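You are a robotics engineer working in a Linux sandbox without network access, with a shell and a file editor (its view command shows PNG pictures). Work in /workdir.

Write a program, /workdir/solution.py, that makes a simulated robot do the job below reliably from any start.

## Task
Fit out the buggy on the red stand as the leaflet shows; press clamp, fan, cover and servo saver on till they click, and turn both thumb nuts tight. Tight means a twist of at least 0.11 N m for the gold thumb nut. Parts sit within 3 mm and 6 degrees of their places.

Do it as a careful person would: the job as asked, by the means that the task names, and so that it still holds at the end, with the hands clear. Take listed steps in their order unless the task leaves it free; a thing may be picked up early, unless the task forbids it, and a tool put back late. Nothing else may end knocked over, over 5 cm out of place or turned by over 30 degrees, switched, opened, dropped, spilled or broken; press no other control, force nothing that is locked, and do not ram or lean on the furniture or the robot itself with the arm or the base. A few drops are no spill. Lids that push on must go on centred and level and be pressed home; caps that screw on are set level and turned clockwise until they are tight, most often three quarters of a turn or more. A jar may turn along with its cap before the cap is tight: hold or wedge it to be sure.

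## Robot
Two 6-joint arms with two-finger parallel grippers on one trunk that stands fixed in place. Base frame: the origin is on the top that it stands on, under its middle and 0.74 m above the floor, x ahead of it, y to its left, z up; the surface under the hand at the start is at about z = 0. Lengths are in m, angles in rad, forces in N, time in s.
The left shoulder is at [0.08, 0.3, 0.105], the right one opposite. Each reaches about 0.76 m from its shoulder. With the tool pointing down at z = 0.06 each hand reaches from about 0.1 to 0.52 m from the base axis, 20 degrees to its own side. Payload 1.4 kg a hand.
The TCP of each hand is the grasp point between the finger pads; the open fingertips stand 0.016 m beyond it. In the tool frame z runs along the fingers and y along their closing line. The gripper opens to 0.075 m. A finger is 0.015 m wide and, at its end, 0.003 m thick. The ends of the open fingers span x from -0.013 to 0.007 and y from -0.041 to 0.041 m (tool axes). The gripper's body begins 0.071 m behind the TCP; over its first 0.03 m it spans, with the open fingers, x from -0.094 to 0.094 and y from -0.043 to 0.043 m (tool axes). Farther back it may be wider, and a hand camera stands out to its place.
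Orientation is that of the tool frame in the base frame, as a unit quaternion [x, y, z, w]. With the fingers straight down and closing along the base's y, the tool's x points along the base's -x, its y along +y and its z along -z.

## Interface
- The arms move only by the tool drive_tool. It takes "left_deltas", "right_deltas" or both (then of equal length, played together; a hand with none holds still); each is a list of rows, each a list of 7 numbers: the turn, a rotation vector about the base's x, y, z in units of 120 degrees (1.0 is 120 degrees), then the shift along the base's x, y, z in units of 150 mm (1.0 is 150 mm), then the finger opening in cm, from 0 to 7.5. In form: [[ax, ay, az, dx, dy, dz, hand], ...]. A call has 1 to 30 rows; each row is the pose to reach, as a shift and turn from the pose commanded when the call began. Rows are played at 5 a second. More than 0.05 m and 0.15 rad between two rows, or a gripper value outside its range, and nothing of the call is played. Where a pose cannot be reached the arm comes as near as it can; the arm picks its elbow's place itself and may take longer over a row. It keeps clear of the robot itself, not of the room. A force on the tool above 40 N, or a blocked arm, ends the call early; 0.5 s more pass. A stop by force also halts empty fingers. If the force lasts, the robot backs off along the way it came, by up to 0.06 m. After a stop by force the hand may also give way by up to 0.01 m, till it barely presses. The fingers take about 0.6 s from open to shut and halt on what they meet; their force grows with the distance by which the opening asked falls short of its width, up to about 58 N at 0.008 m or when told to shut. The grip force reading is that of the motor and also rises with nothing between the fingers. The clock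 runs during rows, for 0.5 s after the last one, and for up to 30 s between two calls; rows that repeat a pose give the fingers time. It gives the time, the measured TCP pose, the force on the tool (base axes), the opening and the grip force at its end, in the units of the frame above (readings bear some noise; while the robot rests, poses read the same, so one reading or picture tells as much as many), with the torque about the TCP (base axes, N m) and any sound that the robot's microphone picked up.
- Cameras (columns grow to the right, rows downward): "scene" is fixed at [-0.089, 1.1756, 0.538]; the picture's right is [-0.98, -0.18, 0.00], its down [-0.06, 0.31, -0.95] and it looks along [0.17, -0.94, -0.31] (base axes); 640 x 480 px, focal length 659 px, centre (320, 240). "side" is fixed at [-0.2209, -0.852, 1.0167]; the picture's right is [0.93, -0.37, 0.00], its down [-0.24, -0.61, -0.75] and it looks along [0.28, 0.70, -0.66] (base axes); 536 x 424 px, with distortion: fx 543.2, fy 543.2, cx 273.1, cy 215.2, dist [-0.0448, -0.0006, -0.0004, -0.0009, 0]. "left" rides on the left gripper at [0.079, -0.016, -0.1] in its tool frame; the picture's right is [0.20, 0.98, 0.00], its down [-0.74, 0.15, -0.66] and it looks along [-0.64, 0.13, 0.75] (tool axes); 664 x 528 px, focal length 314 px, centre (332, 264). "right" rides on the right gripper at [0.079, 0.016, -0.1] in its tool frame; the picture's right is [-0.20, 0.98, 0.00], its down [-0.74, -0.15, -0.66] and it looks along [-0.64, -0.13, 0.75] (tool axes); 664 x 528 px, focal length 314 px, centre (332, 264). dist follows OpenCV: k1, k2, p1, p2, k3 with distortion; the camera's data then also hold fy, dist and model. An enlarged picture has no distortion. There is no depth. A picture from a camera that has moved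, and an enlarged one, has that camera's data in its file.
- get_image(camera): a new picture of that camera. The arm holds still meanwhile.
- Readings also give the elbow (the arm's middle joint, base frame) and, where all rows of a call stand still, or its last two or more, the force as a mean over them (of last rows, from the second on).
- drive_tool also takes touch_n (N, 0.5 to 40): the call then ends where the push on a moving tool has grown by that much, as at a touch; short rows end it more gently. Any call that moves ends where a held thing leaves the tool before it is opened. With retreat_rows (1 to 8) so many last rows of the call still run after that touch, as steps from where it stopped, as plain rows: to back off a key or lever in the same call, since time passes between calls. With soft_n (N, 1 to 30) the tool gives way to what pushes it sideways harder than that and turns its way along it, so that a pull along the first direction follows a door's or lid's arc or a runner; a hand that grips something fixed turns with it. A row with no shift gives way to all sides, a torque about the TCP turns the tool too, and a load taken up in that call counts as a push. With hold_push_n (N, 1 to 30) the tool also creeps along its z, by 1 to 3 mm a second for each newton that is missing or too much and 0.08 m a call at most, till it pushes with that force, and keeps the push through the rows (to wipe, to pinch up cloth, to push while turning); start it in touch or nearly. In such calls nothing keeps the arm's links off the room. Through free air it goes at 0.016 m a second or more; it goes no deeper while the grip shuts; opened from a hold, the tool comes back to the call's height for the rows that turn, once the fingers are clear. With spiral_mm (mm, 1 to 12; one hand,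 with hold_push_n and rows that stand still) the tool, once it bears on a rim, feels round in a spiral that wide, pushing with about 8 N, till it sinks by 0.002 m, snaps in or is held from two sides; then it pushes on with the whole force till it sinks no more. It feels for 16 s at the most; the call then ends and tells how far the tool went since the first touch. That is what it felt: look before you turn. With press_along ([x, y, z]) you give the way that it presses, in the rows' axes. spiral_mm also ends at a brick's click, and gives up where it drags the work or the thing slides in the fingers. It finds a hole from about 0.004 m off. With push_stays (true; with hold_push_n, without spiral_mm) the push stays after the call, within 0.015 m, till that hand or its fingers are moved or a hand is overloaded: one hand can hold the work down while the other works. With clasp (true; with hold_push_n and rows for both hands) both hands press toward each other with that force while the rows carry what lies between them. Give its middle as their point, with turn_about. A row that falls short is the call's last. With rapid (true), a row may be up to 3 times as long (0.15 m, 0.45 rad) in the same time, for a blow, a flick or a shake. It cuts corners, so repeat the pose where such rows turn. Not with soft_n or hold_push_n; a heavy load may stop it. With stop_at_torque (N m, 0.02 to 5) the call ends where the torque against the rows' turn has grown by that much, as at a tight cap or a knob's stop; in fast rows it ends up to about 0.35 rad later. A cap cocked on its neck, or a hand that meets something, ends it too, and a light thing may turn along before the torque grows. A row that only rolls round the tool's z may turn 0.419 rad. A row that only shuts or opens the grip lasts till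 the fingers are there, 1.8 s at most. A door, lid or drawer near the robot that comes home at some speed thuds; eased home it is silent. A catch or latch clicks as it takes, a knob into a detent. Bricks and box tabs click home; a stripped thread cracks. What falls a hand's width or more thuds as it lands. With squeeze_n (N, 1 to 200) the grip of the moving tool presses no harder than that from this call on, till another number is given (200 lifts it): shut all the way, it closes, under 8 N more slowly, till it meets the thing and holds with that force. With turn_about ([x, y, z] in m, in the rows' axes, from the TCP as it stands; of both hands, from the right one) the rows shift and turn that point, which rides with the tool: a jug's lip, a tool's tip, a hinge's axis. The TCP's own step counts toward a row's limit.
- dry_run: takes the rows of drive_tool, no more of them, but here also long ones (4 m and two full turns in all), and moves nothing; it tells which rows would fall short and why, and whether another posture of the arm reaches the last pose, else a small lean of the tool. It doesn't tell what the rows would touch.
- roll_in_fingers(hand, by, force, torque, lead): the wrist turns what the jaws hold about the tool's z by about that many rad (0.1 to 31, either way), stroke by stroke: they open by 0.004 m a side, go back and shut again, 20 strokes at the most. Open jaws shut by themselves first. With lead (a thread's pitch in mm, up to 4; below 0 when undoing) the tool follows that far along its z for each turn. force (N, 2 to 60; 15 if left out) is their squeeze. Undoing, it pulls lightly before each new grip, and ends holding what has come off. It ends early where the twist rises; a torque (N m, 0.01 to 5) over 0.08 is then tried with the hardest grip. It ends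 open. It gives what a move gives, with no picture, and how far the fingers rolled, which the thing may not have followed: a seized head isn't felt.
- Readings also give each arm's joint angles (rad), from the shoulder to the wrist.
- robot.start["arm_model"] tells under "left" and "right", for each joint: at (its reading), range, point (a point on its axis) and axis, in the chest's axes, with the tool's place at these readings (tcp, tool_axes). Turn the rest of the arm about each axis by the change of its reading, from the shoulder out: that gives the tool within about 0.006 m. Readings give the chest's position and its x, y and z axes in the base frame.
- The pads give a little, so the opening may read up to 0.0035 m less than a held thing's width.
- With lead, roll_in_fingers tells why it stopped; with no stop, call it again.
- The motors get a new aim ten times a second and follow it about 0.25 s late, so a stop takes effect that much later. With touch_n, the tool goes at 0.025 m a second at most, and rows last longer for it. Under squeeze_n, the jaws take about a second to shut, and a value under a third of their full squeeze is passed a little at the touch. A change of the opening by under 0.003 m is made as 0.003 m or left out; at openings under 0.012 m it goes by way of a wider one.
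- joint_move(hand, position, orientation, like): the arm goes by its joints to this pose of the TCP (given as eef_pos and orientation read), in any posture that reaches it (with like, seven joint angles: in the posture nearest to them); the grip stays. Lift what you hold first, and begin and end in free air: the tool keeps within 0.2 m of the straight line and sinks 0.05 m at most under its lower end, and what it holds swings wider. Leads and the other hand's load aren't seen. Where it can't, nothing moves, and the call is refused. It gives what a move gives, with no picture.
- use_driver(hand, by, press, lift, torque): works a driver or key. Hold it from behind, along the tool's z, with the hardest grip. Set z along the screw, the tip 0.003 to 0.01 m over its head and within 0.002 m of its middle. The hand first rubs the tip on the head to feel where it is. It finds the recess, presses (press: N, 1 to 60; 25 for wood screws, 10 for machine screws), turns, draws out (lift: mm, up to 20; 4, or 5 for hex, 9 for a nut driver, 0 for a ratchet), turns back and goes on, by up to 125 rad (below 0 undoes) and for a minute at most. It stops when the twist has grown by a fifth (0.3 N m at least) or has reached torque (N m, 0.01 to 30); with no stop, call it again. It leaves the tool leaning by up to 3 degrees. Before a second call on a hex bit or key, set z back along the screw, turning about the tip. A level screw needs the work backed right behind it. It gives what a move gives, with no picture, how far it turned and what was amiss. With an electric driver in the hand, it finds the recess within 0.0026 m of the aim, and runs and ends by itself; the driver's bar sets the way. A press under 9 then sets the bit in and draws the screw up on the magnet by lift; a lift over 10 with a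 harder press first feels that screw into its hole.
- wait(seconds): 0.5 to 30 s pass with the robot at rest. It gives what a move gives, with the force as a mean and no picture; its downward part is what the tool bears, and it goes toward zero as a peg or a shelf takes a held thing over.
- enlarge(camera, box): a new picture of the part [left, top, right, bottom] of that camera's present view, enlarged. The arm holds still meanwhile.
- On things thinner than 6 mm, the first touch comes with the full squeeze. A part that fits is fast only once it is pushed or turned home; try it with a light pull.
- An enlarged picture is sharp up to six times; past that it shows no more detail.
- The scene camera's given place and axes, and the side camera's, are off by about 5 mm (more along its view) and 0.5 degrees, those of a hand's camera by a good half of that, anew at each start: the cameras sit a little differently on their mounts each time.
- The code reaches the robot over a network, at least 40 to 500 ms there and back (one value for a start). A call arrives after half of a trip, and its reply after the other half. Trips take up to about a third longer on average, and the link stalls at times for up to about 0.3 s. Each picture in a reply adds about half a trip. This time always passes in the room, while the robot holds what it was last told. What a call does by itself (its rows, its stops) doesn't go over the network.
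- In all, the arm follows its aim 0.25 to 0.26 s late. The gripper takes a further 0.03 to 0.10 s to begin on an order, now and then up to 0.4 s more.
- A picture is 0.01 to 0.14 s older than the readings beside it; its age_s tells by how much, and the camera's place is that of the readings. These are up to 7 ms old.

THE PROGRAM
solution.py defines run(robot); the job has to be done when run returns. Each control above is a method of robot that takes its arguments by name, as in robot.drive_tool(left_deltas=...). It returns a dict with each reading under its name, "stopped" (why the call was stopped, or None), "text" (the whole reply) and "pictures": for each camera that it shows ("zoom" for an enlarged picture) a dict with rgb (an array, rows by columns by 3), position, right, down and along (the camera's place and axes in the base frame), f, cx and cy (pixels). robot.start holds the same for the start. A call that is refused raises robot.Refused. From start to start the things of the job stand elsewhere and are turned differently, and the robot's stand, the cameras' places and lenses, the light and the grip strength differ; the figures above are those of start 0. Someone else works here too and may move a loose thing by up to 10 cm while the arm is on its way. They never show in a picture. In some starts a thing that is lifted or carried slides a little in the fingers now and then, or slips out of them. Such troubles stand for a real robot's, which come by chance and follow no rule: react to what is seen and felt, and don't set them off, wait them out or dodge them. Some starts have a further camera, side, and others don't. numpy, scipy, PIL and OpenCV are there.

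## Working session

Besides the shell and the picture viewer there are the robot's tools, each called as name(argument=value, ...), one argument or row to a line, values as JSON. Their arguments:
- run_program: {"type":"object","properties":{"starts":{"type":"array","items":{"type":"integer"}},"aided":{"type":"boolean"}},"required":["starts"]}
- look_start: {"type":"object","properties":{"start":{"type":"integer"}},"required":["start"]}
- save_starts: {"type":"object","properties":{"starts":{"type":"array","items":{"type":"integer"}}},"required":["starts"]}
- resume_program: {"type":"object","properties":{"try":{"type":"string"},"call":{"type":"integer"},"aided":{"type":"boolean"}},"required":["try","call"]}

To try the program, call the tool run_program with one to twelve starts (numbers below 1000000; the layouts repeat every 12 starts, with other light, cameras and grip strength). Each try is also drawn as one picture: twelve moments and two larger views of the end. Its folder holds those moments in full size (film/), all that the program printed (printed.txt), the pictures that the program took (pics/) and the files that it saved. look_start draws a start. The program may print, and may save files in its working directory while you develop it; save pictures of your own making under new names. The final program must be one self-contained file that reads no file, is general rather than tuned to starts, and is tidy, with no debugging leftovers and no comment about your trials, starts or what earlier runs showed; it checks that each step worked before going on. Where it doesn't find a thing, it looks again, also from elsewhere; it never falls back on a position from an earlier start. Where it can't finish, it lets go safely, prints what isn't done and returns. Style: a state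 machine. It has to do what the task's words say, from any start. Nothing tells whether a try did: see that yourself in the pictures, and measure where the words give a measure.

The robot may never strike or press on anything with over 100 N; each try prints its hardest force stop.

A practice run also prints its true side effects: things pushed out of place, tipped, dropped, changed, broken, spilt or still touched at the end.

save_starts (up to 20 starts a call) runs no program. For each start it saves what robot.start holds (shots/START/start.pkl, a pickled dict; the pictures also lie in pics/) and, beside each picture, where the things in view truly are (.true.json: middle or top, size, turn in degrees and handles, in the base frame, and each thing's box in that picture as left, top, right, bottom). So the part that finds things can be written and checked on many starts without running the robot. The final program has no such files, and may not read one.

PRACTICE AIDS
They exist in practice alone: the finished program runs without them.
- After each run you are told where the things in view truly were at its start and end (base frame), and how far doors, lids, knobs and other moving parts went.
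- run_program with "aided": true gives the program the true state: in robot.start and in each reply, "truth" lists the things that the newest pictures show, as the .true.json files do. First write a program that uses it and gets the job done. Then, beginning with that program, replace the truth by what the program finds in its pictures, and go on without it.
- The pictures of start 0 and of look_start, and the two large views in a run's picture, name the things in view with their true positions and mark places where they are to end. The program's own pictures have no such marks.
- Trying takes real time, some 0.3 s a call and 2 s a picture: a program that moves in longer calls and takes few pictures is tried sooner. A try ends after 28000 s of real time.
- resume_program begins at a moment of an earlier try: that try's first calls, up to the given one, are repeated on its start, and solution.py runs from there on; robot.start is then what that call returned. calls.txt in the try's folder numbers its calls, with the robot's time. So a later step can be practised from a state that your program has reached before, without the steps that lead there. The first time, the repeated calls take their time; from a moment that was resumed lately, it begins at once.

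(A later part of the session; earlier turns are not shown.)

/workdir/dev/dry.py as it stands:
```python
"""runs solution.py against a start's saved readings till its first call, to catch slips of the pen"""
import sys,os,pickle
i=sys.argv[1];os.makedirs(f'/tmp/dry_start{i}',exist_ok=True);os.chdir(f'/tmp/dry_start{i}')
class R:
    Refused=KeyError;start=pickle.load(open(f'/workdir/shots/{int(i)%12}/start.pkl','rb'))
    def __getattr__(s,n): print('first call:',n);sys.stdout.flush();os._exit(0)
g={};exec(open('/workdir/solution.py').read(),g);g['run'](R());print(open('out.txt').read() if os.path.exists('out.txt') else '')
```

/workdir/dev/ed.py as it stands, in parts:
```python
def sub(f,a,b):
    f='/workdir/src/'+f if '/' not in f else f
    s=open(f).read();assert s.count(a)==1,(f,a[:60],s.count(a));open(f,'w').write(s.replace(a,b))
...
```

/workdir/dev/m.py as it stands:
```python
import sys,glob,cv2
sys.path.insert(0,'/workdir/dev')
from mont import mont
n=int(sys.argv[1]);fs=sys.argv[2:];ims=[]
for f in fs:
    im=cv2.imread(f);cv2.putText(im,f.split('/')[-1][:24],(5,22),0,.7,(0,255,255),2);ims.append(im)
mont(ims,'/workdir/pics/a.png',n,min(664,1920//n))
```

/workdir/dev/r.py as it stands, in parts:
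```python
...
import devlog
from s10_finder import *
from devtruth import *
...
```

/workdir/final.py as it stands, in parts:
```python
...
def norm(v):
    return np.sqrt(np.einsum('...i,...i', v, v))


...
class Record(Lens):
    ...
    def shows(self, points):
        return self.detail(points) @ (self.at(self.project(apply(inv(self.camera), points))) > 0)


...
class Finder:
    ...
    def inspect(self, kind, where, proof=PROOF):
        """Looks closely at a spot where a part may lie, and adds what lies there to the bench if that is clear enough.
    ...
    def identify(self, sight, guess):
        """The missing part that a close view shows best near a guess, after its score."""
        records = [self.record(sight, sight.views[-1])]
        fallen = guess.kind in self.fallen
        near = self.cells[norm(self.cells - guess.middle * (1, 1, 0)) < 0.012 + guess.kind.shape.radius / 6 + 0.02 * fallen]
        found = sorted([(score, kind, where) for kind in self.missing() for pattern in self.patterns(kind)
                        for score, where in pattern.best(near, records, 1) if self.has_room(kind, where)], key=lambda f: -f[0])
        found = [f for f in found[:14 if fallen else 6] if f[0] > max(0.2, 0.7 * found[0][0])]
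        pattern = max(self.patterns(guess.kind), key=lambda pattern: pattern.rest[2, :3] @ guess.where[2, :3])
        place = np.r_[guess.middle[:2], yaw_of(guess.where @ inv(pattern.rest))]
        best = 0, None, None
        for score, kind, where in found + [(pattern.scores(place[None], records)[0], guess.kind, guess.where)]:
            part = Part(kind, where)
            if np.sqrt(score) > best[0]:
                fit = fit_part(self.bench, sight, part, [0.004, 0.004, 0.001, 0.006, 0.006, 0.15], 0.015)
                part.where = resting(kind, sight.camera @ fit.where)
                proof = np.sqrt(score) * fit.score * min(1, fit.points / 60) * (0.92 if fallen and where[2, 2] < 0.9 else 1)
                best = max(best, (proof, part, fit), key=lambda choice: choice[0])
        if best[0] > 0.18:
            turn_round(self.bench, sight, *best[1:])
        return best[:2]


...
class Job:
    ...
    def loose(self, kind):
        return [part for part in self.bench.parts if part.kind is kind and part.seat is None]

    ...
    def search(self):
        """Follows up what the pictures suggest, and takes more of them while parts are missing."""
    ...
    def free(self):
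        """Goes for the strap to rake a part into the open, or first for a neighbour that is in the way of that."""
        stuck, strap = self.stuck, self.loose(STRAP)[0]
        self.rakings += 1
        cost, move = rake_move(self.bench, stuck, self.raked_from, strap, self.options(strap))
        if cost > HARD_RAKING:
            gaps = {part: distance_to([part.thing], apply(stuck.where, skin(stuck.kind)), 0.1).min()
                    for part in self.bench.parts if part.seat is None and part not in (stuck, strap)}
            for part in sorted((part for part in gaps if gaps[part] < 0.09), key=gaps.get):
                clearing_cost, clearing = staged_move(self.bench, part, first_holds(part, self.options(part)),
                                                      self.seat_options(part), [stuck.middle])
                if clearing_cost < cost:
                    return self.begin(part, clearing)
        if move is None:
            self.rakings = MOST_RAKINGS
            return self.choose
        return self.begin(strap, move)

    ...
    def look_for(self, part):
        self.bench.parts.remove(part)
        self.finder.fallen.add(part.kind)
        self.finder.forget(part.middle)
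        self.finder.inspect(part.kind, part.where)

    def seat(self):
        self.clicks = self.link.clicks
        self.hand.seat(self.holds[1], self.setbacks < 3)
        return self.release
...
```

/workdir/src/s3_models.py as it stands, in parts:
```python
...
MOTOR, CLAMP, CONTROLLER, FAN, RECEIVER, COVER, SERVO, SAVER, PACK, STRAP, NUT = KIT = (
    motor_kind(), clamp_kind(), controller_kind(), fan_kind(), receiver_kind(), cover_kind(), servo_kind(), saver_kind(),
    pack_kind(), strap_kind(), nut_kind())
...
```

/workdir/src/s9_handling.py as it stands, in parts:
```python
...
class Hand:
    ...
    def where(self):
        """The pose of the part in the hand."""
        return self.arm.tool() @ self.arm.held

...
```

```bash
cd /workdir; grep -n -E "guess|identified|judge|fit" runs/050_start111/out.txt | sed -n 1,60p | cut -c1-200; sed -n 375,410p runs/050_start111/out.txt | cut -c1-220
```

```text
1:3 16s buggy guess left 0.32 [308.9 53.6] -0.23
53:77 367s guess thumb nut 0.9 [102.4 -29.4]
60:80 379s identified 0.91 thumb nut
61:80 380s guess strap 0.87 [-120.6 -159.2]
67:83 396s identified 0.94 strap
68:83 396s guess cover 0.79 [-208.7 109.6]
72:86 412s identified 0.87 cover
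73:86 412s guess thumb nut 0.75 [141.8 -153.3]
78:90 426s identified 0.94 thumb nut
79:90 426s guess receiver 0.62 [90.6 184.7]
84:94 443s identified 0.86 receiver
85:94 443s guess motor 0.61 [169.2 30.4]
102:97 480s identified 0.48 motor
103:97 480s guess servo saver 0.57 [-173.3 21.5]
117:100 502s identified 0.69 servo saver
118:100 502s guess fan 0.57 [159.5 135.9]
126:103 517s identified 0.84 fan
127:103 517s guess speed controller 0.54 [5.0 110.4]
141:106 545s identified 0.5 pack
142:106 545s guess clamp 0.53 [281.6 -190.0]
154:110 558s identified 0.78 clamp
155:110 558s guess servo 0.52 [-110.2 174.0]
162:113 569s identified 0.71 servo
163:113 569s guess speed controller 0.51 [36.0 115.7]
174:117 587s identified 0.64 speed controller
206:131 625s identified 0.47 motor
247:158 677s identified 0.57 motor
388:379 1029s identified 0.74 speed controller
407:386 1045s identified 0.71 speed controller
422:393 1060s identified 0.8 speed controller
439:400 1075s identified 0.75 speed controller
474:407 1100s identified 0.71 speed controller
497:443 1171s identified 0.8 speed controller
762:818 1749s identified 0 None
771:828 1765s guess pack 0.33 [25.6 -185.5]
778:831 1776s identified 0.47 pack
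805:864 1854s identified 0.47 pack
372 1015s put down [1.81 -1.14 0.51 -0.6 -0.63 0.18] [-1.7 -0.7 1.9]
379 1027s buggy left 0.78 768 [1.26 0.39 -0.3 -0.08 -4.8 1.73]
379 1028s part speed controller 0.49 773 [1.68 -0.44 0.31] [0.24 -0 0.46]
379 1028s    cand speed_controller 0.69 0.49 773 TURNED [-1.15 -0.03] 90
379 1028s part speed controller 0.89 776 [1.55 -0.13 -0.32] [0.05 0.08 0.33]
379 1028s    cand speed_controller 0.69 0.89 776 TRUE [-1.02 0.12] 0
379 1028s part speed controller 0.89 772 [1.87 0.61 -0.33] [0.04 0.05 -3.5]
379 1028s    cand speed_controller 0.69 0.89 772 TRUE [-1.04 0.14] 0
379 1028s part speed controller 0.38 508 [-0.85 1.87 0.52] [-0.2 0.1 0.18]
379 1028s    cand speed_controller 0.6 0.38 508 TURNED [-2.11 0.95] 90
379 1029s part speed controller 0.48 765 [-0.49 -0.18 0.41] [0.17 0.01 -18.3]
379 1029s    cand speed_controller 0.57 0.48 765 TURNED [-1.28 -0.04] 89
379 1029s part speed controller 0.48 773 [0.06 0.03 -0.02] [-0.12 0.12 0.13]
379 1029s identified 0.74 speed controller
380 1030s CHECKPOINT choose 2
380 1035s MOVE speed controller left 3.0 0 > 0.55 0 [125.0 40.0 0] 0 tip [-11.0 0 9.0] w 34.0
382 1039s part speed controller 0.21 411 [1.24 -7.9 0.12] [-0.01 0.01 -0.32]
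382 1039s TROUBLE the speed controller is not where it was
386 1043s buggy left 0.44 290 [3.1 -1.35 5.0 -1.99 19.6 27.5]
386 1044s part speed controller 0.42 773 [0.34 -0.19 0.38] [-0.03 0.11 -0.24]
386 1044s    cand speed_controller 0.72 0.42 773 TURNED [-0.05 -1.16] 90
386 1044s part speed controller 0.84 777 [0.6 -0.61 -0.4] [-0.02 0.11 -0.38]
386 1044s    cand speed_controller 0.71 0.84 777 TRUE [0.09 -1.26] 0
386 1044s part speed controller 0.84 776 [0.22 -0.28 -0.45] [0.01 0.25 -0.76]
386 1044s    cand speed_controller 0.71 0.84 776 TRUE [0.15 -1.3] 0
386 1044s part speed controller 0.42 774 [0.04 -0.72 0.04] [0.01 0.29 -3.1]
386 1045s    cand speed_controller 0.6 0.42 774 TURNED [0.11 -1.29] 90
386 1045s part speed controller 0.35 199 [3.4 -0.46 -0.02] [0.02 -0.1 -0.73]
386 1045s    cand speed_controller 0.59 0.35 199 FALSE
386 1045s part speed controller 0.84 776 [1.12 -1.41 -0.42] [0.02 0.25 -0.13]
386 1045s    cand speed_controller 0.55 0.84 776 TRUE [0.12 -1.28] 0
386 1045s part speed controller 0.42 773 [-0.09 -0.04 0.15] [-0.03 0.27 -0.57]
386 1045s identified 0.71 speed controller
387 1047s CHECKPOINT choose 2
387 1050s MOVE speed controller left 3.8 0 > 0.55 0 [150.0 215.0 0] 0 tip [-11.0 0 5.0] w 34.0
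389 1054s part speed controller 0.19 433 [3.8 -5.5 0.37] [-0.11 0.02 1.58]
```

```bash
cd /workdir; sed -n 127,142p runs/050_start111/out.txt | cut -c1-200; ls runs/050_start111 | grep -E "fit038|fit039|fit010" ; cat src/s8_sighting.py
```

```text
103 517s guess speed controller 0.54 [5.0 110.4]
106 526s buggy left 0.42 305 [3.5 0.56 -0.31 4.9 -15.3 7.0]
106 533s part pack 0.94 41 [-54.7 -49.0 0.15] [0.02 -0.02 -7.2]
106 533s    cand pack 0.6 0.94 41 FALSE
106 536s part pack 0.13 115 [-20.2 -6.3 -0.09] [-0 0 1.15]
106 536s    cand pack 0.52 0.13 115 FALSE
106 538s part speed controller 0.12 98 [4.9 3.3 0.36] [-0.01 0.02 -6.6]
106 538s    cand speed_controller 0.51 0.12 98 TRUE [-10.2 8.1] 2
106 539s part speed controller 0.12 34 [0.8 1.28 -0.05] [-0 -0 -0.59]
106 539s    cand speed_controller 0.5 0.12 34 FALSE
106 542s part pack 0.15 174 [27.4 8.7 0.13] [0.02 -0.01 -11.0]
106 542s    cand pack 0.44 0.15 174 FALSE
106 545s part pack 0.19 165 [-12.0 -7.9 0.04] [-0 -0 0.98]
106 545s    cand pack 0.43 0.19 165 FALSE
106 545s identified 0.5 pack
106 545s guess clamp 0.53 [281.6 -190.0]
fit0100b.jpg
fit0100p.jpg
fit0103b.jpg
fit0103p.jpg
fit0106b.jpg
fit0106p.jpg
fit0382p.jpg
fit0386b.jpg
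fit0386p.jpg
fit0389p.jpg
fit0393b.jpg
fit0393p.jpg
fit0396p.jpg
from s7_grasps import *  # DEV

# ----------------------------------------------------------------------------------------------------------------------
# Sightings: of the fingers, of the buggy, and of parts whose place is roughly known
# ----------------------------------------------------------------------------------------------------------------------
FAR_HALF = [166, 0, 498, 264]
TABLE_SPREAD = [0.006, 0.006, 0.001, 0.006, 0.006, 0.1]


def zoom_on(arm, points, most=4.0):
    return box_round(apply(inv(arm.tool() @ arm.mount), points), 1.3, most)


def fit_mount(sight):
    """Finds how the camera sits on the hand from where the fingers show."""
    arm, shape, guess = sight.arm, sight.hand[0], inv(camera_mount(sight.arm.hand))
    starts = [best_shift(sight.views[0], shape, shifted(guess, Z * depth * MM), reach=20) for depth in range(-9, 10, 3)]
    fits = [Fit(sight.views, shape, guess, [0.004] * 3 + [0.006] * 3, (), (12, 6, 3, 3), start=where)
            for where, _ in sorted(starts, key=lambda start: -start[1])[:3]]
    fit = max(fits, key=lambda fit: fit.score)
    note('mount', arm.hand, fit.score, step_of(inv(guess) @ fit.where) * 1000)  # DEV
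    arm.mount = inv(fit.where)
    sight.camera = arm.tool(sight.q) @ arm.mount
    return fit.score


def likely_poses(view, guess, others):
    """The poses of the buggy that suit a picture best, of those within a wide search round a guess."""
    axis = unit(apply(guess, BUGGY.middle))
    shifts = [best_shift(view, BUGGY, pose(turn(axis * k * 2.5 * DEG)) @ guess, others, 60) for k in range(-4, 5)]
    return [where for where, _ in sorted(shifts, key=lambda shift: -shift[1])[:3]]


def buggy_fit(sight, guess, prior, others, start):
    finest = max(view.f for view in sight.views)
    return Fit(sight.views, BUGGY, guess, prior, others, (0.025 * finest, 0.014 * finest, 6, 3.5), start)


def fit_buggy(bench, sight):
    """Fits the buggy in a sight and lets the arm learn from it; gives the world's pose as the arm believed it, or None."""
    arm, view, guess = sight.arm, sight.views[0], inv(sight.camera) @ bench.buggy
    others = sight.seen([part.thing for part in bench.parts if part is not arm.load])
    others += [(arm.load.kind.shape, inv(arm.mount) @ arm.held)] if arm.load else []
    starts = [guess]
    if len(arm.fixes) < 3:
        starts = likely_poses(view, guess, others)
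    elif len(arm.fixes) < 8:
        starts = [best_shift(view, BUGGY, guess, others, 24)[0], guess]
    for start in starts:
        fit = buggy_fit(sight, guess, arm.doubt(sight) * 9, others, start)
        note('buggy', arm.hand, fit.score, fit.points, step_of(sight.camera @ fit.where @ inv(bench.buggy)) * 1000); show(fit, 'b')  # DEV
        as_believed = fit.points > 400 and np.less(apart(guess, fit.where), (0.003, 0.015)).all()
        if fit.score > (0.42 if as_believed else 0.6) and fit.points > 80:
            world = fit.where @ inv(bench.buggy)
            arm.learn(sight.q, world, fit.information)
            sight.camera = inv(world)
            return arm.tool(sight.q) @ arm.mount @ world
    return None


def follow_buggy(bench, arm):
    """Looks from above how the buggy sits on its stand; tells whether it could be made out."""
    for q in free_views(bench, arm, [Z * 0.05], [0.24, 0.28], [65, 80], 0.05, 3):
        bench.travel(arm, q, OPEN)
        sight = arm.look([None, FAR_HALF])
        guess, others = inv(sight.camera) @ bench.buggy, sight.seen([part.thing for part in bench.parts])
        turned = guess @ flat(0, 0, 0, np.radians([0, -15, 15]))
        starts = [start for near in turned for start in likely_poses(sight.views[0], near, others)]
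        for _ in range(4):
            fits = [buggy_fit(sight, start, [0.02, 0.02, 0.01, 0.1, 0.1, 0.2], others, start) for start in starts]
            fit = max(fits, key=lambda fit: fit.score)
            starts = [fit.where, *fit.where @ pose(turn(0.04 * np.array([X, -X, Y, -Y])))]
            note('follow', fit.score, step_of(sight.camera @ fit.where) * 1000)  # DEV
        if fit.score > 0.45:
            if np.greater(apart(guess, fit.where), (0.003, 0.015)).any():
                bench.shift_buggy(sight.camera @ fit.where)
            return True
    return False


def free_views(bench, arm, targets, distances, elevations, margin, count):
    """Some postures, drawn by chance, in which the arm's camera faces one of the targets and the arm has room."""
    azimuths = np.arange(12) * 30 * DEG + bench.random.random()
    cameras = cameras_facing(np.zeros(3), distances, np.radians(elevations), azimuths)
    cameras = shifted(bench.random.choice(cameras, 4000), bench.random.choice(targets, 4000))
    q, reach = arm.solve(cameras @ inv(arm.mount))
    q, space, found = q[reach > 0.06], bench.planned_space(arm, None), []
    for first in range(0, len(q), 100):
        if len(found) < count:
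            found += list(q[first:first + 100][space.all(q[first:first + 100]) > margin])
    return found[:count]


def calibrate(bench, arm, fixes):
    """Shows the arm the buggy from several sides, till it knows where its hand truly is; yields the sights."""
    for _ in range(3 * fixes):
        if len(arm.fixes) >= fixes:
            return
        if len(arm.fixes) < 2:
            views = free_views(bench, arm, [Z * 0.05], [0.3, 0.33], [50, 65, 80], 0.05, 30)
        else:
            targets = bench.random.uniform((-0.06, -0.1, 0.05), (0.06, 0.1, 0.05), (30, 3))
            views = free_views(bench, arm, targets, [0.2, 0.24, 0.3], [35, 45, 55, 70, 85], 0.035, 30)
        if views:
            known = np.array([q for q, *_ in arm.fixes] or [arm.q])
            sign = 1 if arm.fixes else -1
            bench.travel(arm, max(views, key=lambda q: sign * norm(known - q).min()), OPEN)
            sight = arm.look([None, FAR_HALF])
            if not arm.fixes:
                fit_mount(sight)
            if fit_buggy(bench, sight) is not None:
                yield sight
    raise Trouble(f'the {arm.hand} camera does not make out the buggy')


def fit_part(bench, sight, part, spread, search=0.0, shaded=False):
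    """Fits a part near its believed pose; the spread is in the world's axes, the search an angle in the picture."""
    view, shape, guess = sight.views[-1], part.kind.shape, inv(sight.camera) @ part.where
    others = sight.seen([thing for thing in bench.things(part) if thing[0].exact])
    middle, fits = pose(part.where[:3, :3].T, shape.middle), []

    def fitted(start, near=guess):
        return Fit([view], shape, near, covariance_in(middle, spread), others, (view.f * 0.015, 8, 5), start, shaded)

    for yaw in (0, -6, 6, -12, 12) if search and part.kind is not NUT else (0,):
        start = guess @ middle @ flat(0, 0, 0, yaw * DEG) @ inv(middle)
        fits.append(fitted(best_shift(view, shape, start, others, view.f * search)[0] if search else start))
        if fits[-1].score > 0.8:
            break
    fit = max(fits, key=lambda fit: fit.score)
    if search and part.kind in (STRAP, PACK):
        slides = np.arange(0.007, 0.03 if fit.score > 0.85 else 0.075, 0.007)
        fits += [fitted(start, start) for start in fit.where @ flat(0, np.r_[slides, -slides])]
        fit = max(fits, key=lambda other: other.score + 0.01 * (other is fit))
    note('part', part.kind.name, fit.score, fit.points, (sight.camera @ fit.where - part.where)[:3, 3] * 1000, turn_of((sight.camera @ fit.where @ inv(part.where))[:3, :3]) / DEG); show(fit, 'p')  # DEV
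    return fit


def shows_collar(bench, sight, part):
    """Whether the upper face of a nut shows the collar that belongs underneath; None where too little of it is in view."""
    view, middle, radii = sight.views[-1], part.middle + Z * 0.0052, np.arange(4.6, 8.3, 0.25)[:, None] * MM
    spokes = apply(inv(sight.camera), middle + rot(2, np.arange(24) * 15 * DEG)[:, None, :, 0] * radii)
    others = sight.seen([thing for thing in bench.things(part) if thing[0].exact])
    pixels, depths = view.project(spokes), cast(others, unit(spokes.reshape(-1, 3)))[0].reshape(spokes.shape[:2])
    shown = ((depths > norm(spokes)) & view.inside(pixels, 2)).all(1)
    if shown.sum() < 12 or unit(sight.camera[:3, 3] - middle)[2] < 0.45:
        return None
    brightness = np.log(view.sample(pixels[shown]).sum(-1) + 30)
    bends = np.abs(brightness[:, 4:] + brightness[:, :-4] - 2 * brightness[:, 2:-2]).max(1)
    note('collar', np.percentile(bends, [25, 50, 75]))  # DEV
    return bool(np.percentile(bends, 70) > 0.2)


def turn_round(bench, sight, part, fit):
    """Checks a fitted part against the pose in which it looks the most alike; tells whether it had to be given that one."""
    kind, where, middle = part.kind, part.where, pose(p=part.kind.shape.middle)
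    if kind is NUT and abs(where[2, 2]) > 0.9 and fit.score > 0.5:
        if shows_collar(bench, sight, part) == (where[2, 2] > 0):
            part.where = where @ middle @ pose(rot(0, np.pi)) @ inv(middle)
    elif kind in (MOTOR, CONTROLLER, RECEIVER, SERVO, PACK) and fit.points > 100:
        part.where = where @ middle @ flat(0, 0, 0, np.pi / kind.turns) @ inv(middle)
        other = fit_part(bench, sight, part, TABLE_SPREAD, 0.03)
        better = other.score > fit.score + 0.08 and other.points > 0.7 * fit.points
        part.where = resting(kind, sight.camera @ other.where) if better else where
    part.where is where or note('turned round', kind.name, fit.score)  # DEV
    return part.where is not where


def fit_placed(bench, sight, part, seat):
    """Fits a part that has been let go on its seat. It may also lie on the rim, with one side or with all."""
    kind, fits = part.kind, []
    rises = [pose(turn(np.cross(side, Z) * kind.rim / (2 * side @ side)), Z * kind.rim / 2) for side in sides(kind)]
    for off in [np.eye(4), pose(p=Z * (kind.drop if kind is NUT else kind.rim))] + rises:
        part.where = seat @ off
        fits.append(fit_part(bench, sight, part, [0.002] * 3 + [0.02, 0.02, 0.06], 0.03 * bool(fits), True))
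        if fits[0].score > 0.93:
            break
    fit = max(fits, key=lambda fit: fit.score + 0.03 * (fit is fits[0]))
    part.where = sight.camera @ fit.where
    return fit


def sides(kind):
    """The middles of those sides of a part that can get caught on a rim."""
    axes = {MOTOR: [X], PACK: [Y], STRAP: [Y], SAVER: [], NUT: []}.get(kind, [X, Y])
    return [sign * axis * (kind.shape.high - kind.shape.low) / 2 for axis in axes for sign in (-1, 1)]


def is_home(kind, where, seat):
    """Whether a part lies flat on its seat."""
    off = inv(seat) @ where
    heights = apply(off, [*sides(kind), np.zeros(3)])[:, 2]
    note('home?', heights.max() * 1000, np.ptp(heights) * 1000, off[:2, 3] * 1000, yaw_of(off) / DEG)  # DEV
    return (max(heights.max(), np.ptp(heights)) < np.clip(0.6 * kind.rim, 0.0024, 0.0036) and norm(off[:2, 3]) < 0.0045
            and (kind is NUT or abs(yaw_of(off)) < 6 * DEG))


def fit_load(bench, sight):
    """Fits the part in the hand. The fingers centre it and square it up along their closing line, but it may have slid."""
    arm, view, shape = sight.arm, sight.views[-1], sight.arm.load.kind.shape
    others = sight.seen([thing for thing in bench.things(arm.load) if thing[0].exact])
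    spin, down = 0.1 if arm.load.kind is SAVER else 0.015, unit(-sight.tool[2, :3] * (1, 0, 1))

    def fitted(slide, tilt, looseness):
        held = pose(p=TIP + slide * down) @ pose(rot(1, tilt)) @ pose(p=-TIP) @ arm.held
        spread = [0.002 * looseness, 0.0004, 0.001 * looseness, 0.012, 0.04 * looseness, spin]
        prior = covariance_in(inv(held) @ pose(p=TIP), spread)
        return Fit([view], shape, inv(arm.mount) @ held, prior, others, (view.f * 0.02, 8, 5), shaded=True)

    fit = fitted(0, 0, 1)
    if fit.score < 0.75:
        tried = [(slide * MM, 0) for slide in (4, 8, 12, 16)] + [(0, tilt * DEG) for tilt in (-25, -12, 12, 25)]
        other = max((fitted(*guess, 2.5) for guess in tried), key=lambda fit: fit.score)
        fit = other if other.score > fit.score + 0.1 else fit
    note('load', arm.load.kind.name, fit.score, fit.points, (arm.mount @ fit.where - arm.held)[:3, 3] * 1000, turn_of((arm.mount @ fit.where @ inv(arm.held))[:3, :3]) / DEG); show(fit, 'l')  # DEV
    return fit
```

```bash
cd /workdir; python dev/m.py 2 runs/050_start111/fit0382p.jpg runs/050_start111/fit0389p.jpg runs/050_start111/fit0386p.jpg runs/050_start111/fit0106p.jpg; grep -n "def look_again" -A32 src/s9_handling.py
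```

```text
44:    def look_again(self, part, where):
45-        """Has a last look at a part, and one more for as long as it is not quite where it was.
46-
47-        The motor's flanks mirror the table, so less of its outline shows.
48-        """
49-        arm, part.where = self.arm, where
50-        for _ in range(3):
51-            sight, before = arm.look([zoom_on(arm, corners_round(part.kind, part.where))]), part.middle
52-            fit = fit_part(self.bench, sight, part, TABLE_SPREAD, 0.05)
53-            if fit.points < 40:
54-                return
55-            if fit.score < (0.23 if part.kind is MOTOR else 0.3):
56-                break
57-            part.where = sight.camera @ fit.where
58-            if part.middle[2] < 0.04 and turn_round(self.bench, sight, part, fit):
59-                raise Lost(f'the {part.kind.name} lies another way round')
60-            if norm((part.where - where)[:3, 3]) > 0.02:
61-                break
62-            if norm(part.middle - before) < 0.006:
63-                return
64-        raise Lost(f'the {part.kind.name} is not where it was')
65-
66-    def grab(self, part, hold):
67-        """Closes the fingers on a part."""
68-        arm, kind = self.arm, part.kind
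69-        self.go(shifted(hold.tool, hold.open_way[-1]), hold.gap)
70-        self.look_again(part, hold.where)
71-        versus(part, part.where)  # DEV
72-        tool = part.where @ hold.grasp
73-        near = shifted(tool, unit(hold.open_way[0]) * min(0.01, norm(hold.open_way[0])))
74-        arm.glide([shifted(tool, offset) for offset in hold.open_way[::-1]] + [near])
75-        arm.settle(near, 0.001, 2)
76-        arm.glide([tool], 0.003)
```

View /workdir/pics/a.png

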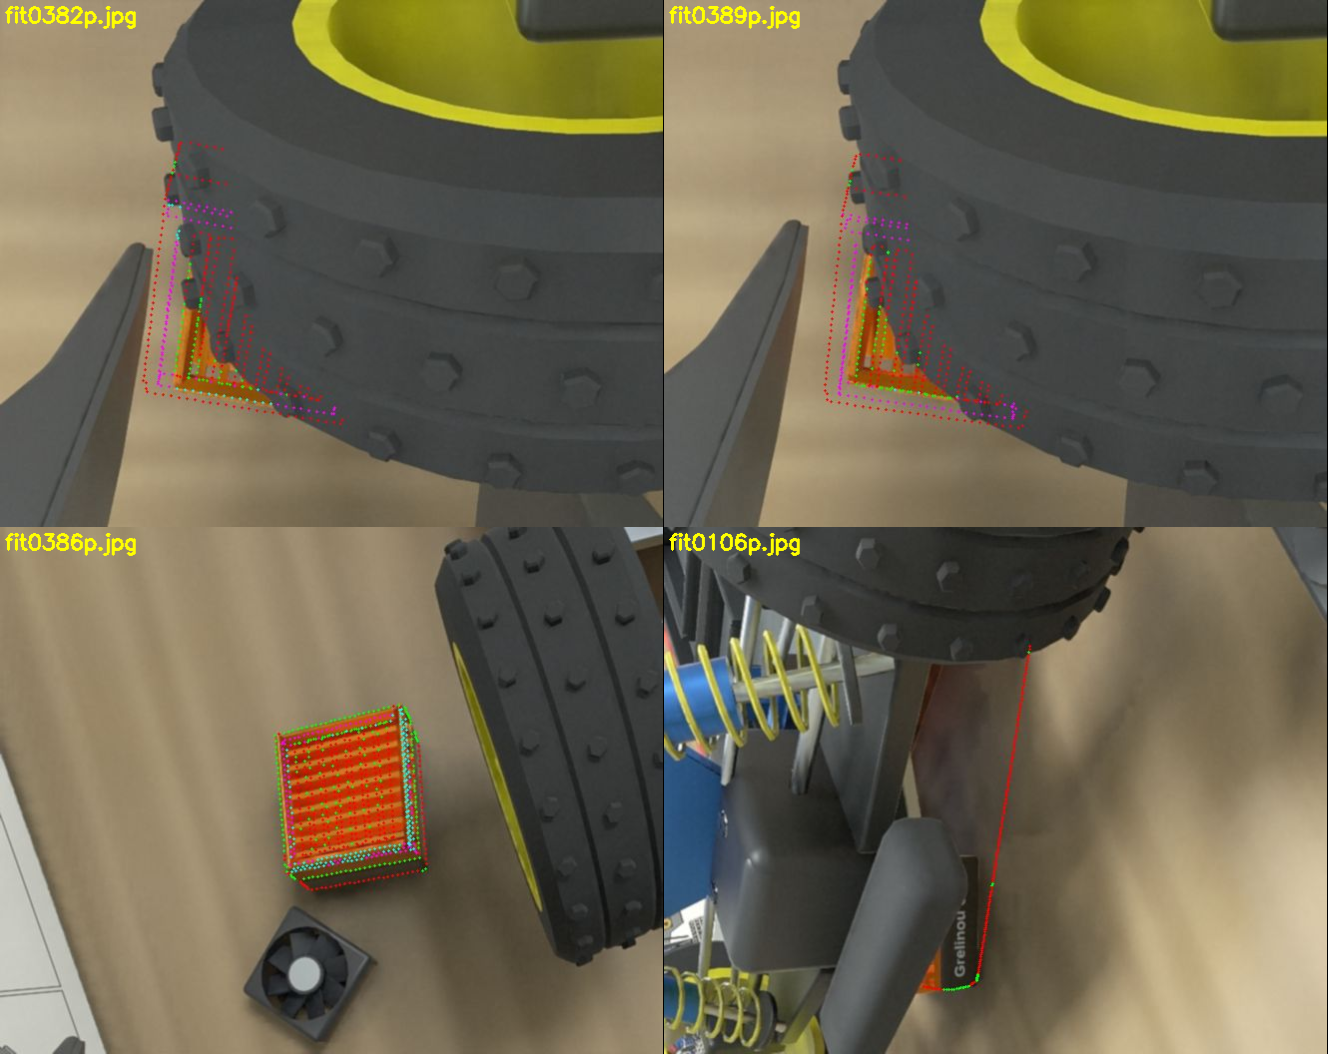

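```bash
cd /workdir; cat > dev/z8.py <<'E'
import glob,re,collections,numpy as np
d=collections.defaultdict(list)
for f in glob.glob('runs/04[0-9]_*/out.txt')+glob.glob('runs/050_*/out.txt'):
    for l in open(f):
        m=re.search(r'cand (\w+) ([\d.]+) ([\d.]+) (\d+) (\w+)',l)
        if m:
            k,s,fs,p,t=m.groups(); s,fs,p=float(s),float(fs),int(p)
            pr=np.sqrt(s)*fs*min(1,p/60)
            if pr>0.18: d[k,t=='TRUE'].append((p,round(pr,2),t,f.split('/')[1]))
for k in sorted(d):
    v=sorted(d[k]); print(k,len(v),'pts pct',np.percentile([x[0] for x in v],[0,2,10,50]).round(), [x for x in v[:4]] if k[1] else [x for x in v if x[1]>0.36 and x[2]=='FALSE'][:6])
E
python dev/z8.py; grep -n "class Part" -A22 src/*.py | head -40
```

```text
('clamp', False) 136 pts pct [139. 200. 238. 410.] [(220, np.float64(0.4), 'FALSE', '042_start74'), (263, np.float64(0.41), 'FALSE', '042_start74'), (322, np.float64(0.86), 'FALSE', '042_start69'), (322, np.float64(0.9), 'FALSE', '042_start69'), (323, np.float64(0.89), 'FALSE', '042_start69'), (408, np.float64(0.45), 'FALSE', '042_start74')]
('clamp', True) 140 pts pct [283. 310. 323. 368.] [(283, np.float64(0.96), 'TRUE', '040_start57'), (308, np.float64(0.87), 'TRUE', '050_start112'), (308, np.float64(0.91), 'TRUE', '040_start63'), (310, np.float64(0.9), 'TRUE', '042_start69')]
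('cover', False) 203 pts pct [ 78. 254. 326. 417.] [(379, np.float64(0.37), 'FALSE', '040_start62')]
('cover', True) 215 pts pct [110. 253. 316. 411.] [(110, np.float64(0.44), 'TRUE', '040_start59'), (163, np.float64(0.39), 'TRUE', '040_start59'), (235, np.float64(0.56), 'TRUE', '047_start88'), (248, np.float64(0.84), 'TRUE', '042_start72')]
('fan', False) 131 pts pct [139. 182. 196. 250.] []
('fan', True) 190 pts pct [190. 217. 242. 282.] [(190, np.float64(0.74), 'TRUE', '040_start62'), (192, np.float64(0.7), 'TRUE', '040_start62'), (214, np.float64(0.65), 'TRUE', '050_start119'), (216, np.float64(0.66), 'TRUE', '050_start119')]
('motor', False) 295 pts pct [ 36. 104. 336. 494.] [(270, np.float64(0.51), 'FALSE', '042_start71'), (271, np.float64(0.46), 'FALSE', '042_start71'), (288, np.float64(0.46), 'FALSE', '048_start100'), (288, np.float64(0.5), 'FALSE', '042_start71'), (399, np.float64(0.37), 'FALSE', '040_start57'), (416, np.float64(0.39), 'FALSE', '050_start117')]
('motor', True) 178 pts pct [348. 357. 400. 546.] [(348, np.float64(0.3), 'TRUE', '042_start69'), (350, np.float64(0.54), 'TRUE', '042_start69'), (356, np.float64(0.49), 'TRUE', '042_start68'), (357, np.float64(0.52), 'TRUE', '040_start56')]
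('pack', False) 101 pts pct [ 21.  41. 106. 699.] [(41, np.float64(0.5), 'FALSE', '050_start111'), (83, np.float64(0.53), 'FALSE', '048_start110'), (394, np.float64(0.38), 'FALSE', '040_start65'), (453, np.float64(0.42), 'FALSE', '050_start119'), (853, np.float64(0.38), 'FALSE', '050_start122')]
('pack', True) 254 pts pct [344. 461. 581. 718.] [(344, np.float64(0.34), 'TRUE', '048_start101'), (347, np.float64(0.41), 'TRUE', '048_start101'), (360, np.float64(0.41), 'TRUE', '047_start89'), (361, np.float64(0.41), 'TRUE', '047_start89')]
('receiver', False) 10 pts pct [453. 459. 484. 568.] []
('receiver', True) 105 pts pct [335. 411. 505. 585.] [(335, np.float64(0.78), 'TRUE', '050_start120'), (411, np.float64(0.54), 'TRUE', '042_start72'), (411, np.float64(0.58), 'TRUE', '042_start72'), (415, np.float64(0.51), 'TRUE', '042_start72')]
('servo', False) 56 pts pct [ 31.  35. 104. 426.] [(77, np.float64(0.48), 'FALSE', '042_start74')]
('servo', True) 111 pts pct [352. 361. 386. 527.] [(352, np.float64(0.63), 'TRUE', '042_start72'), (361, np.float64(0.62), 'TRUE', '050_start117'), (361, np.float64(0.64), 'TRUE', '050_start117'), (362, np.float64(0.59), 'TRUE', '047_start96')]
('servo_saver', False) 294 pts pct [ 42. 121. 151. 210.] [(63, np.float64(0.38), 'FALSE', '042_start74'), (134, np.float64(0.37), 'FALSE', '048_start105')]
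('servo_saver', True) 125 pts pct [181. 185. 195. 207.] [(181, np.float64(0.88), 'TRUE', '042_start68'), (184, np.float64(0.68), 'TRUE', '050_start111'), (184, np.float64(0.69), 'TRUE', '050_start111'), (187, np.float64(0.75), 'TRUE', '040_start57')]
('speed_controller', False) 193 pts pct [ 66. 168. 330. 757.] []
('speed_controller', True) 140 pts pct [341. 406. 681. 765.] [(341, np.float64(0.75), 'TRUE', '050_start119'), (357, np.float64(0.68), 'TRUE', '040_start59'), (366, np.float64(0.71), 'TRUE', '040_start59'), (417, np.float64(0.69), 'TRUE', '040_start63')]
('strap', True) 103 pts pct [281. 324. 381. 479.] [(281, np.float64(0.86), 'TRUE', '040_start63'), (322, np.float64(0.87), 'TRUE', '050_start120'), (322, np.float64(0.87), 'TRUE', '050_start120'), (363, np.float64(0.9), 'TRUE', '040_start66')]
('thumb_nut', False) 6 pts pct [141. 143. 152. 168.] []
('thumb_nut', True) 402 pts pct [ 76. 128. 163. 188.] [(76, np.float64(0.9), 'TRUE', '040_start65'), (100, np.float64(0.93), 'TRUE', '050_start113'), (113, np.float64(0.38), 'TRUE', '047_start96'), (114, np.float64(0.37), 'TRUE', '048_start102')]
src/s7_grasps.py:11:class Part:
src/s7_grasps.py-12-    def __init__(self, kind, where):
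src/s7_grasps.py-13-        self.kind, self.where, self.seat, self.detours = kind, where, None, 0
src/s7_grasps.py-14-
src/s7_grasps.py-15-    @property
src/s7_grasps.py-16-    def thing(self):
src/s7_grasps.py-17-        return self.kind.shape, self.where
src/s7_grasps.py-18-
src/s7_grasps.py-19-    @property
src/s7_grasps.py-20-    def middle(self):
src/s7_grasps.py-21-        return apply(self.where, self.kind.shape.middle)
src/s7_grasps.py-22-
src/s7_grasps.py-23-    @property
src/s7_grasps.py-24-    def rests(self):
src/s7_grasps.py-25-        """The ways in which it may be laid down: none of them farther from upright than it is."""
src/s7_grasps.py-26-        return self.kind.rests[self.kind.rests[:, 2, 2] > min(self.where[2, 2] - 0.15, 0.9)]
src/s7_grasps.py-27-
src/s7_grasps.py-28-
src/s7_grasps.py-29-class Bench:
src/s7_grasps.py-30-    """The arms and all things round them, in the frame that the buggy has at first."""
src/s7_grasps.py-31-
src/s7_grasps.py-32-    def __init__(self, arms):
src/s7_grasps.py-33-        self.arms, self.parts, self.buggy, self.table = arms, [], None, None
```

```bash
cd /workdir; cat > /tmp/e.py <<'E'
import sys; sys.path.insert(0,'dev')
from ed import *
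sub('s7_grasps', "self.kind, self.where, self.seat, self.detours = kind, where, None, 0", "self.kind, self.where, self.seat, self.detours, self.confirmed = kind, where, None, 0, False")
sub('s9_handling', """        The motor's flanks mirror the table, so less of its outline shows.
        \"\"\"
        arm, part.where = self.arm, where
""", """        The motor's flanks mirror the table, so less of its outline shows. A part that has just been confirmed from
        elsewhere may be hidden from here.
        \"\"\"
        arm, part.where, confirmed, part.confirmed = self.arm, where, part.confirmed, False
""")
sub('s9_handling', """            if fit.points < 40:
                return
            if fit.score < (0.23 if part.kind is MOTOR else 0.3):
                break
""", """            unclear = fit.score < (0.23 if part.kind is MOTOR else 0.3)
            if fit.points < 40 or unclear and confirmed:
                return
            if unclear:
                break
""")
sub('s11_job', """        self.finder.inspect(part.kind, part.where)

""", """        self.finder.inspect(part.kind, part.where)
        for found in self.loose(part.kind):
            found.confirmed = norm(found.middle - part.middle) < 0.004

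""")
sub('s11_job', "if part.seat is None and part not in (stuck, strap)}", "if part.seat is None and part.detours < 3 and part not in (stuck, strap)}")
sub('s10_finder', """                proof = np.sqrt(score) * fit.score * min(1, fit.points / 60) * (0.92 if fallen and where[2, 2] < 0.9 else 1)
""", """                shown = min(1, fit.points / np.clip(5000 * kind.shape.radius, 60, 250))
                proof = np.sqrt(score) * fit.score * shown * (0.92 if fallen and where[2, 2] < 0.9 else 1)
""")
E
cat dev/ed.py; python /tmp/e.py; cd src; python -c "
from s3_models import *
for k in KIT: print(k.name, round(k.shape.radius*5000))"; grep -n "detours" *.py
```

```text
def sub(f,a,b):
    f='/workdir/src/'+f if '/' not in f else f
    s=open(f).read();assert s.count(a)==1,(f,a[:60],s.count(a));open(f,'w').write(s.replace(a,b))
def cut(f,a,b,new):
    """replaces from a up to (not including) b; b=None: to the end"""
    f='/workdir/src/'+f if '/' not in f else f
    s=open(f).read();assert s.count(a)==1,(f,a[:60],s.count(a));i=s.index(a);j=len(s) if b is None else s.index(b,i+1);open(f,'w').write(s[:i]+new+s[j:])
motor 204
clamp 152
speed controller 132
fan 101
receiver 115
cover 149
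servo 176
servo saver 97
pack 357
strap 449
thumb nut 76
s11_job.py:148:        part.detours = 0 if isinstance(move[1], Sweep) or move[1].seated else part.detours + 1
s7_grasps.py:13:        self.kind, self.where, self.seat, self.detours = kind, where, None, 0
s7_grasps.py:429:        return drops, place_costs[among] + lifts.min(0) + STAGING_COST + part.detoursTraceback (most recent call last):
  File "/tmp/e.py", line 3, in <module>
    sub('s7_grasps', "self.kind, self.where, self.seat, self.detours = kind, where, None, 0", "self.kind, self.where, self.seat, self.detours, self.confirmed = kind, where, None, 0, False")
    ~~~^^^^^^^^^^^^^^^^^^^^^^^^^^^^^^^^^^^^^^^^^^^^^^^^^^^^^^^^^^^^^^^^^^^^^^^^^^^^^^^^^^^^^^^^^^^^^^^^^^^^^^^^^^^^^^^^^^^^^^^^^^^^^^^^^^^^^^^^^^^^^^^^^^^^^^^^^^^^^^^^^^^^^^^^^^^^^^^^^^^^^^
  File "/workdir/dev/ed.py", line 3, in sub
    s=open(f).read();assert s.count(a)==1,(f,a[:60],s.count(a));open(f,'w').write(s.replace(a,b))
      ~~~~^^^
FileNotFoundError: [Errno 2] No such file or directory: '/workdir/src/s7_grasps'
```

```bash
cd /workdir; sed -i -E "s/sub\('(s[0-9]+_[a-z]+)'/sub('\1.py'/" /tmp/e.py; python /tmp/e.py && python dev/build.py solution.py && python dev/dry.py 3 2>&1 | tail -5; diff bak/solution_050.py solution.py; cp solution.py bak/solution_051.py; rm -rf bak/src_051; cp -r src bak/src_051
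```

```text
unused global FAN
unused global COVER
unused global _
undefined set()
3235 lines; longer than 130: []
first call: drive_tool
1488c1488
<         self.kind, self.where, self.seat, self.detours = kind, where, None, 0
---
>         self.kind, self.where, self.seat, self.detours, self.confirmed = kind, where, None, 0, False
2327c2327,2328
<         The motor's flanks mirror the table, so less of its outline shows.
---
>         The motor's flanks mirror the table, so less of its outline shows. A part that has just been confirmed from
>         elsewhere may be hidden from here.
2329c2330
<         arm, part.where = self.arm, where
---
>         arm, part.where, confirmed, part.confirmed = self.arm, where, part.confirmed, False
2333c2334,2335
<             if fit.points < 40:
---
>             unclear = fit.score < (0.23 if part.kind is MOTOR else 0.3)
>             if fit.points < 40 or unclear and confirmed:
2335c2337
<             if fit.score < (0.23 if part.kind is MOTOR else 0.3):
---
>             if unclear:
2930c2932,2933
<                 proof = np.sqrt(score) * fit.score * min(1, fit.points / 60) * (0.92 if fallen and where[2, 2] < 0.9 else 1)
---
>                 shown = min(1, fit.points / np.clip(5000 * kind.shape.radius, 60, 250))
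>                 proof = np.sqrt(score) * fit.score * shown * (0.92 if fallen and where[2, 2] < 0.9 else 1)
3064c3067
<                     for part in self.bench.parts if part.seat is None and part not in (stuck, strap)}
---
>                     for part in self.bench.parts if part.seat is None and part.detours < 3 and part not in (stuck, strap)}
3119a3123,3124
>         for found in self.loose(part.kind):
>             found.confirmed = norm(found.middle - part.middle) < 0.004
```

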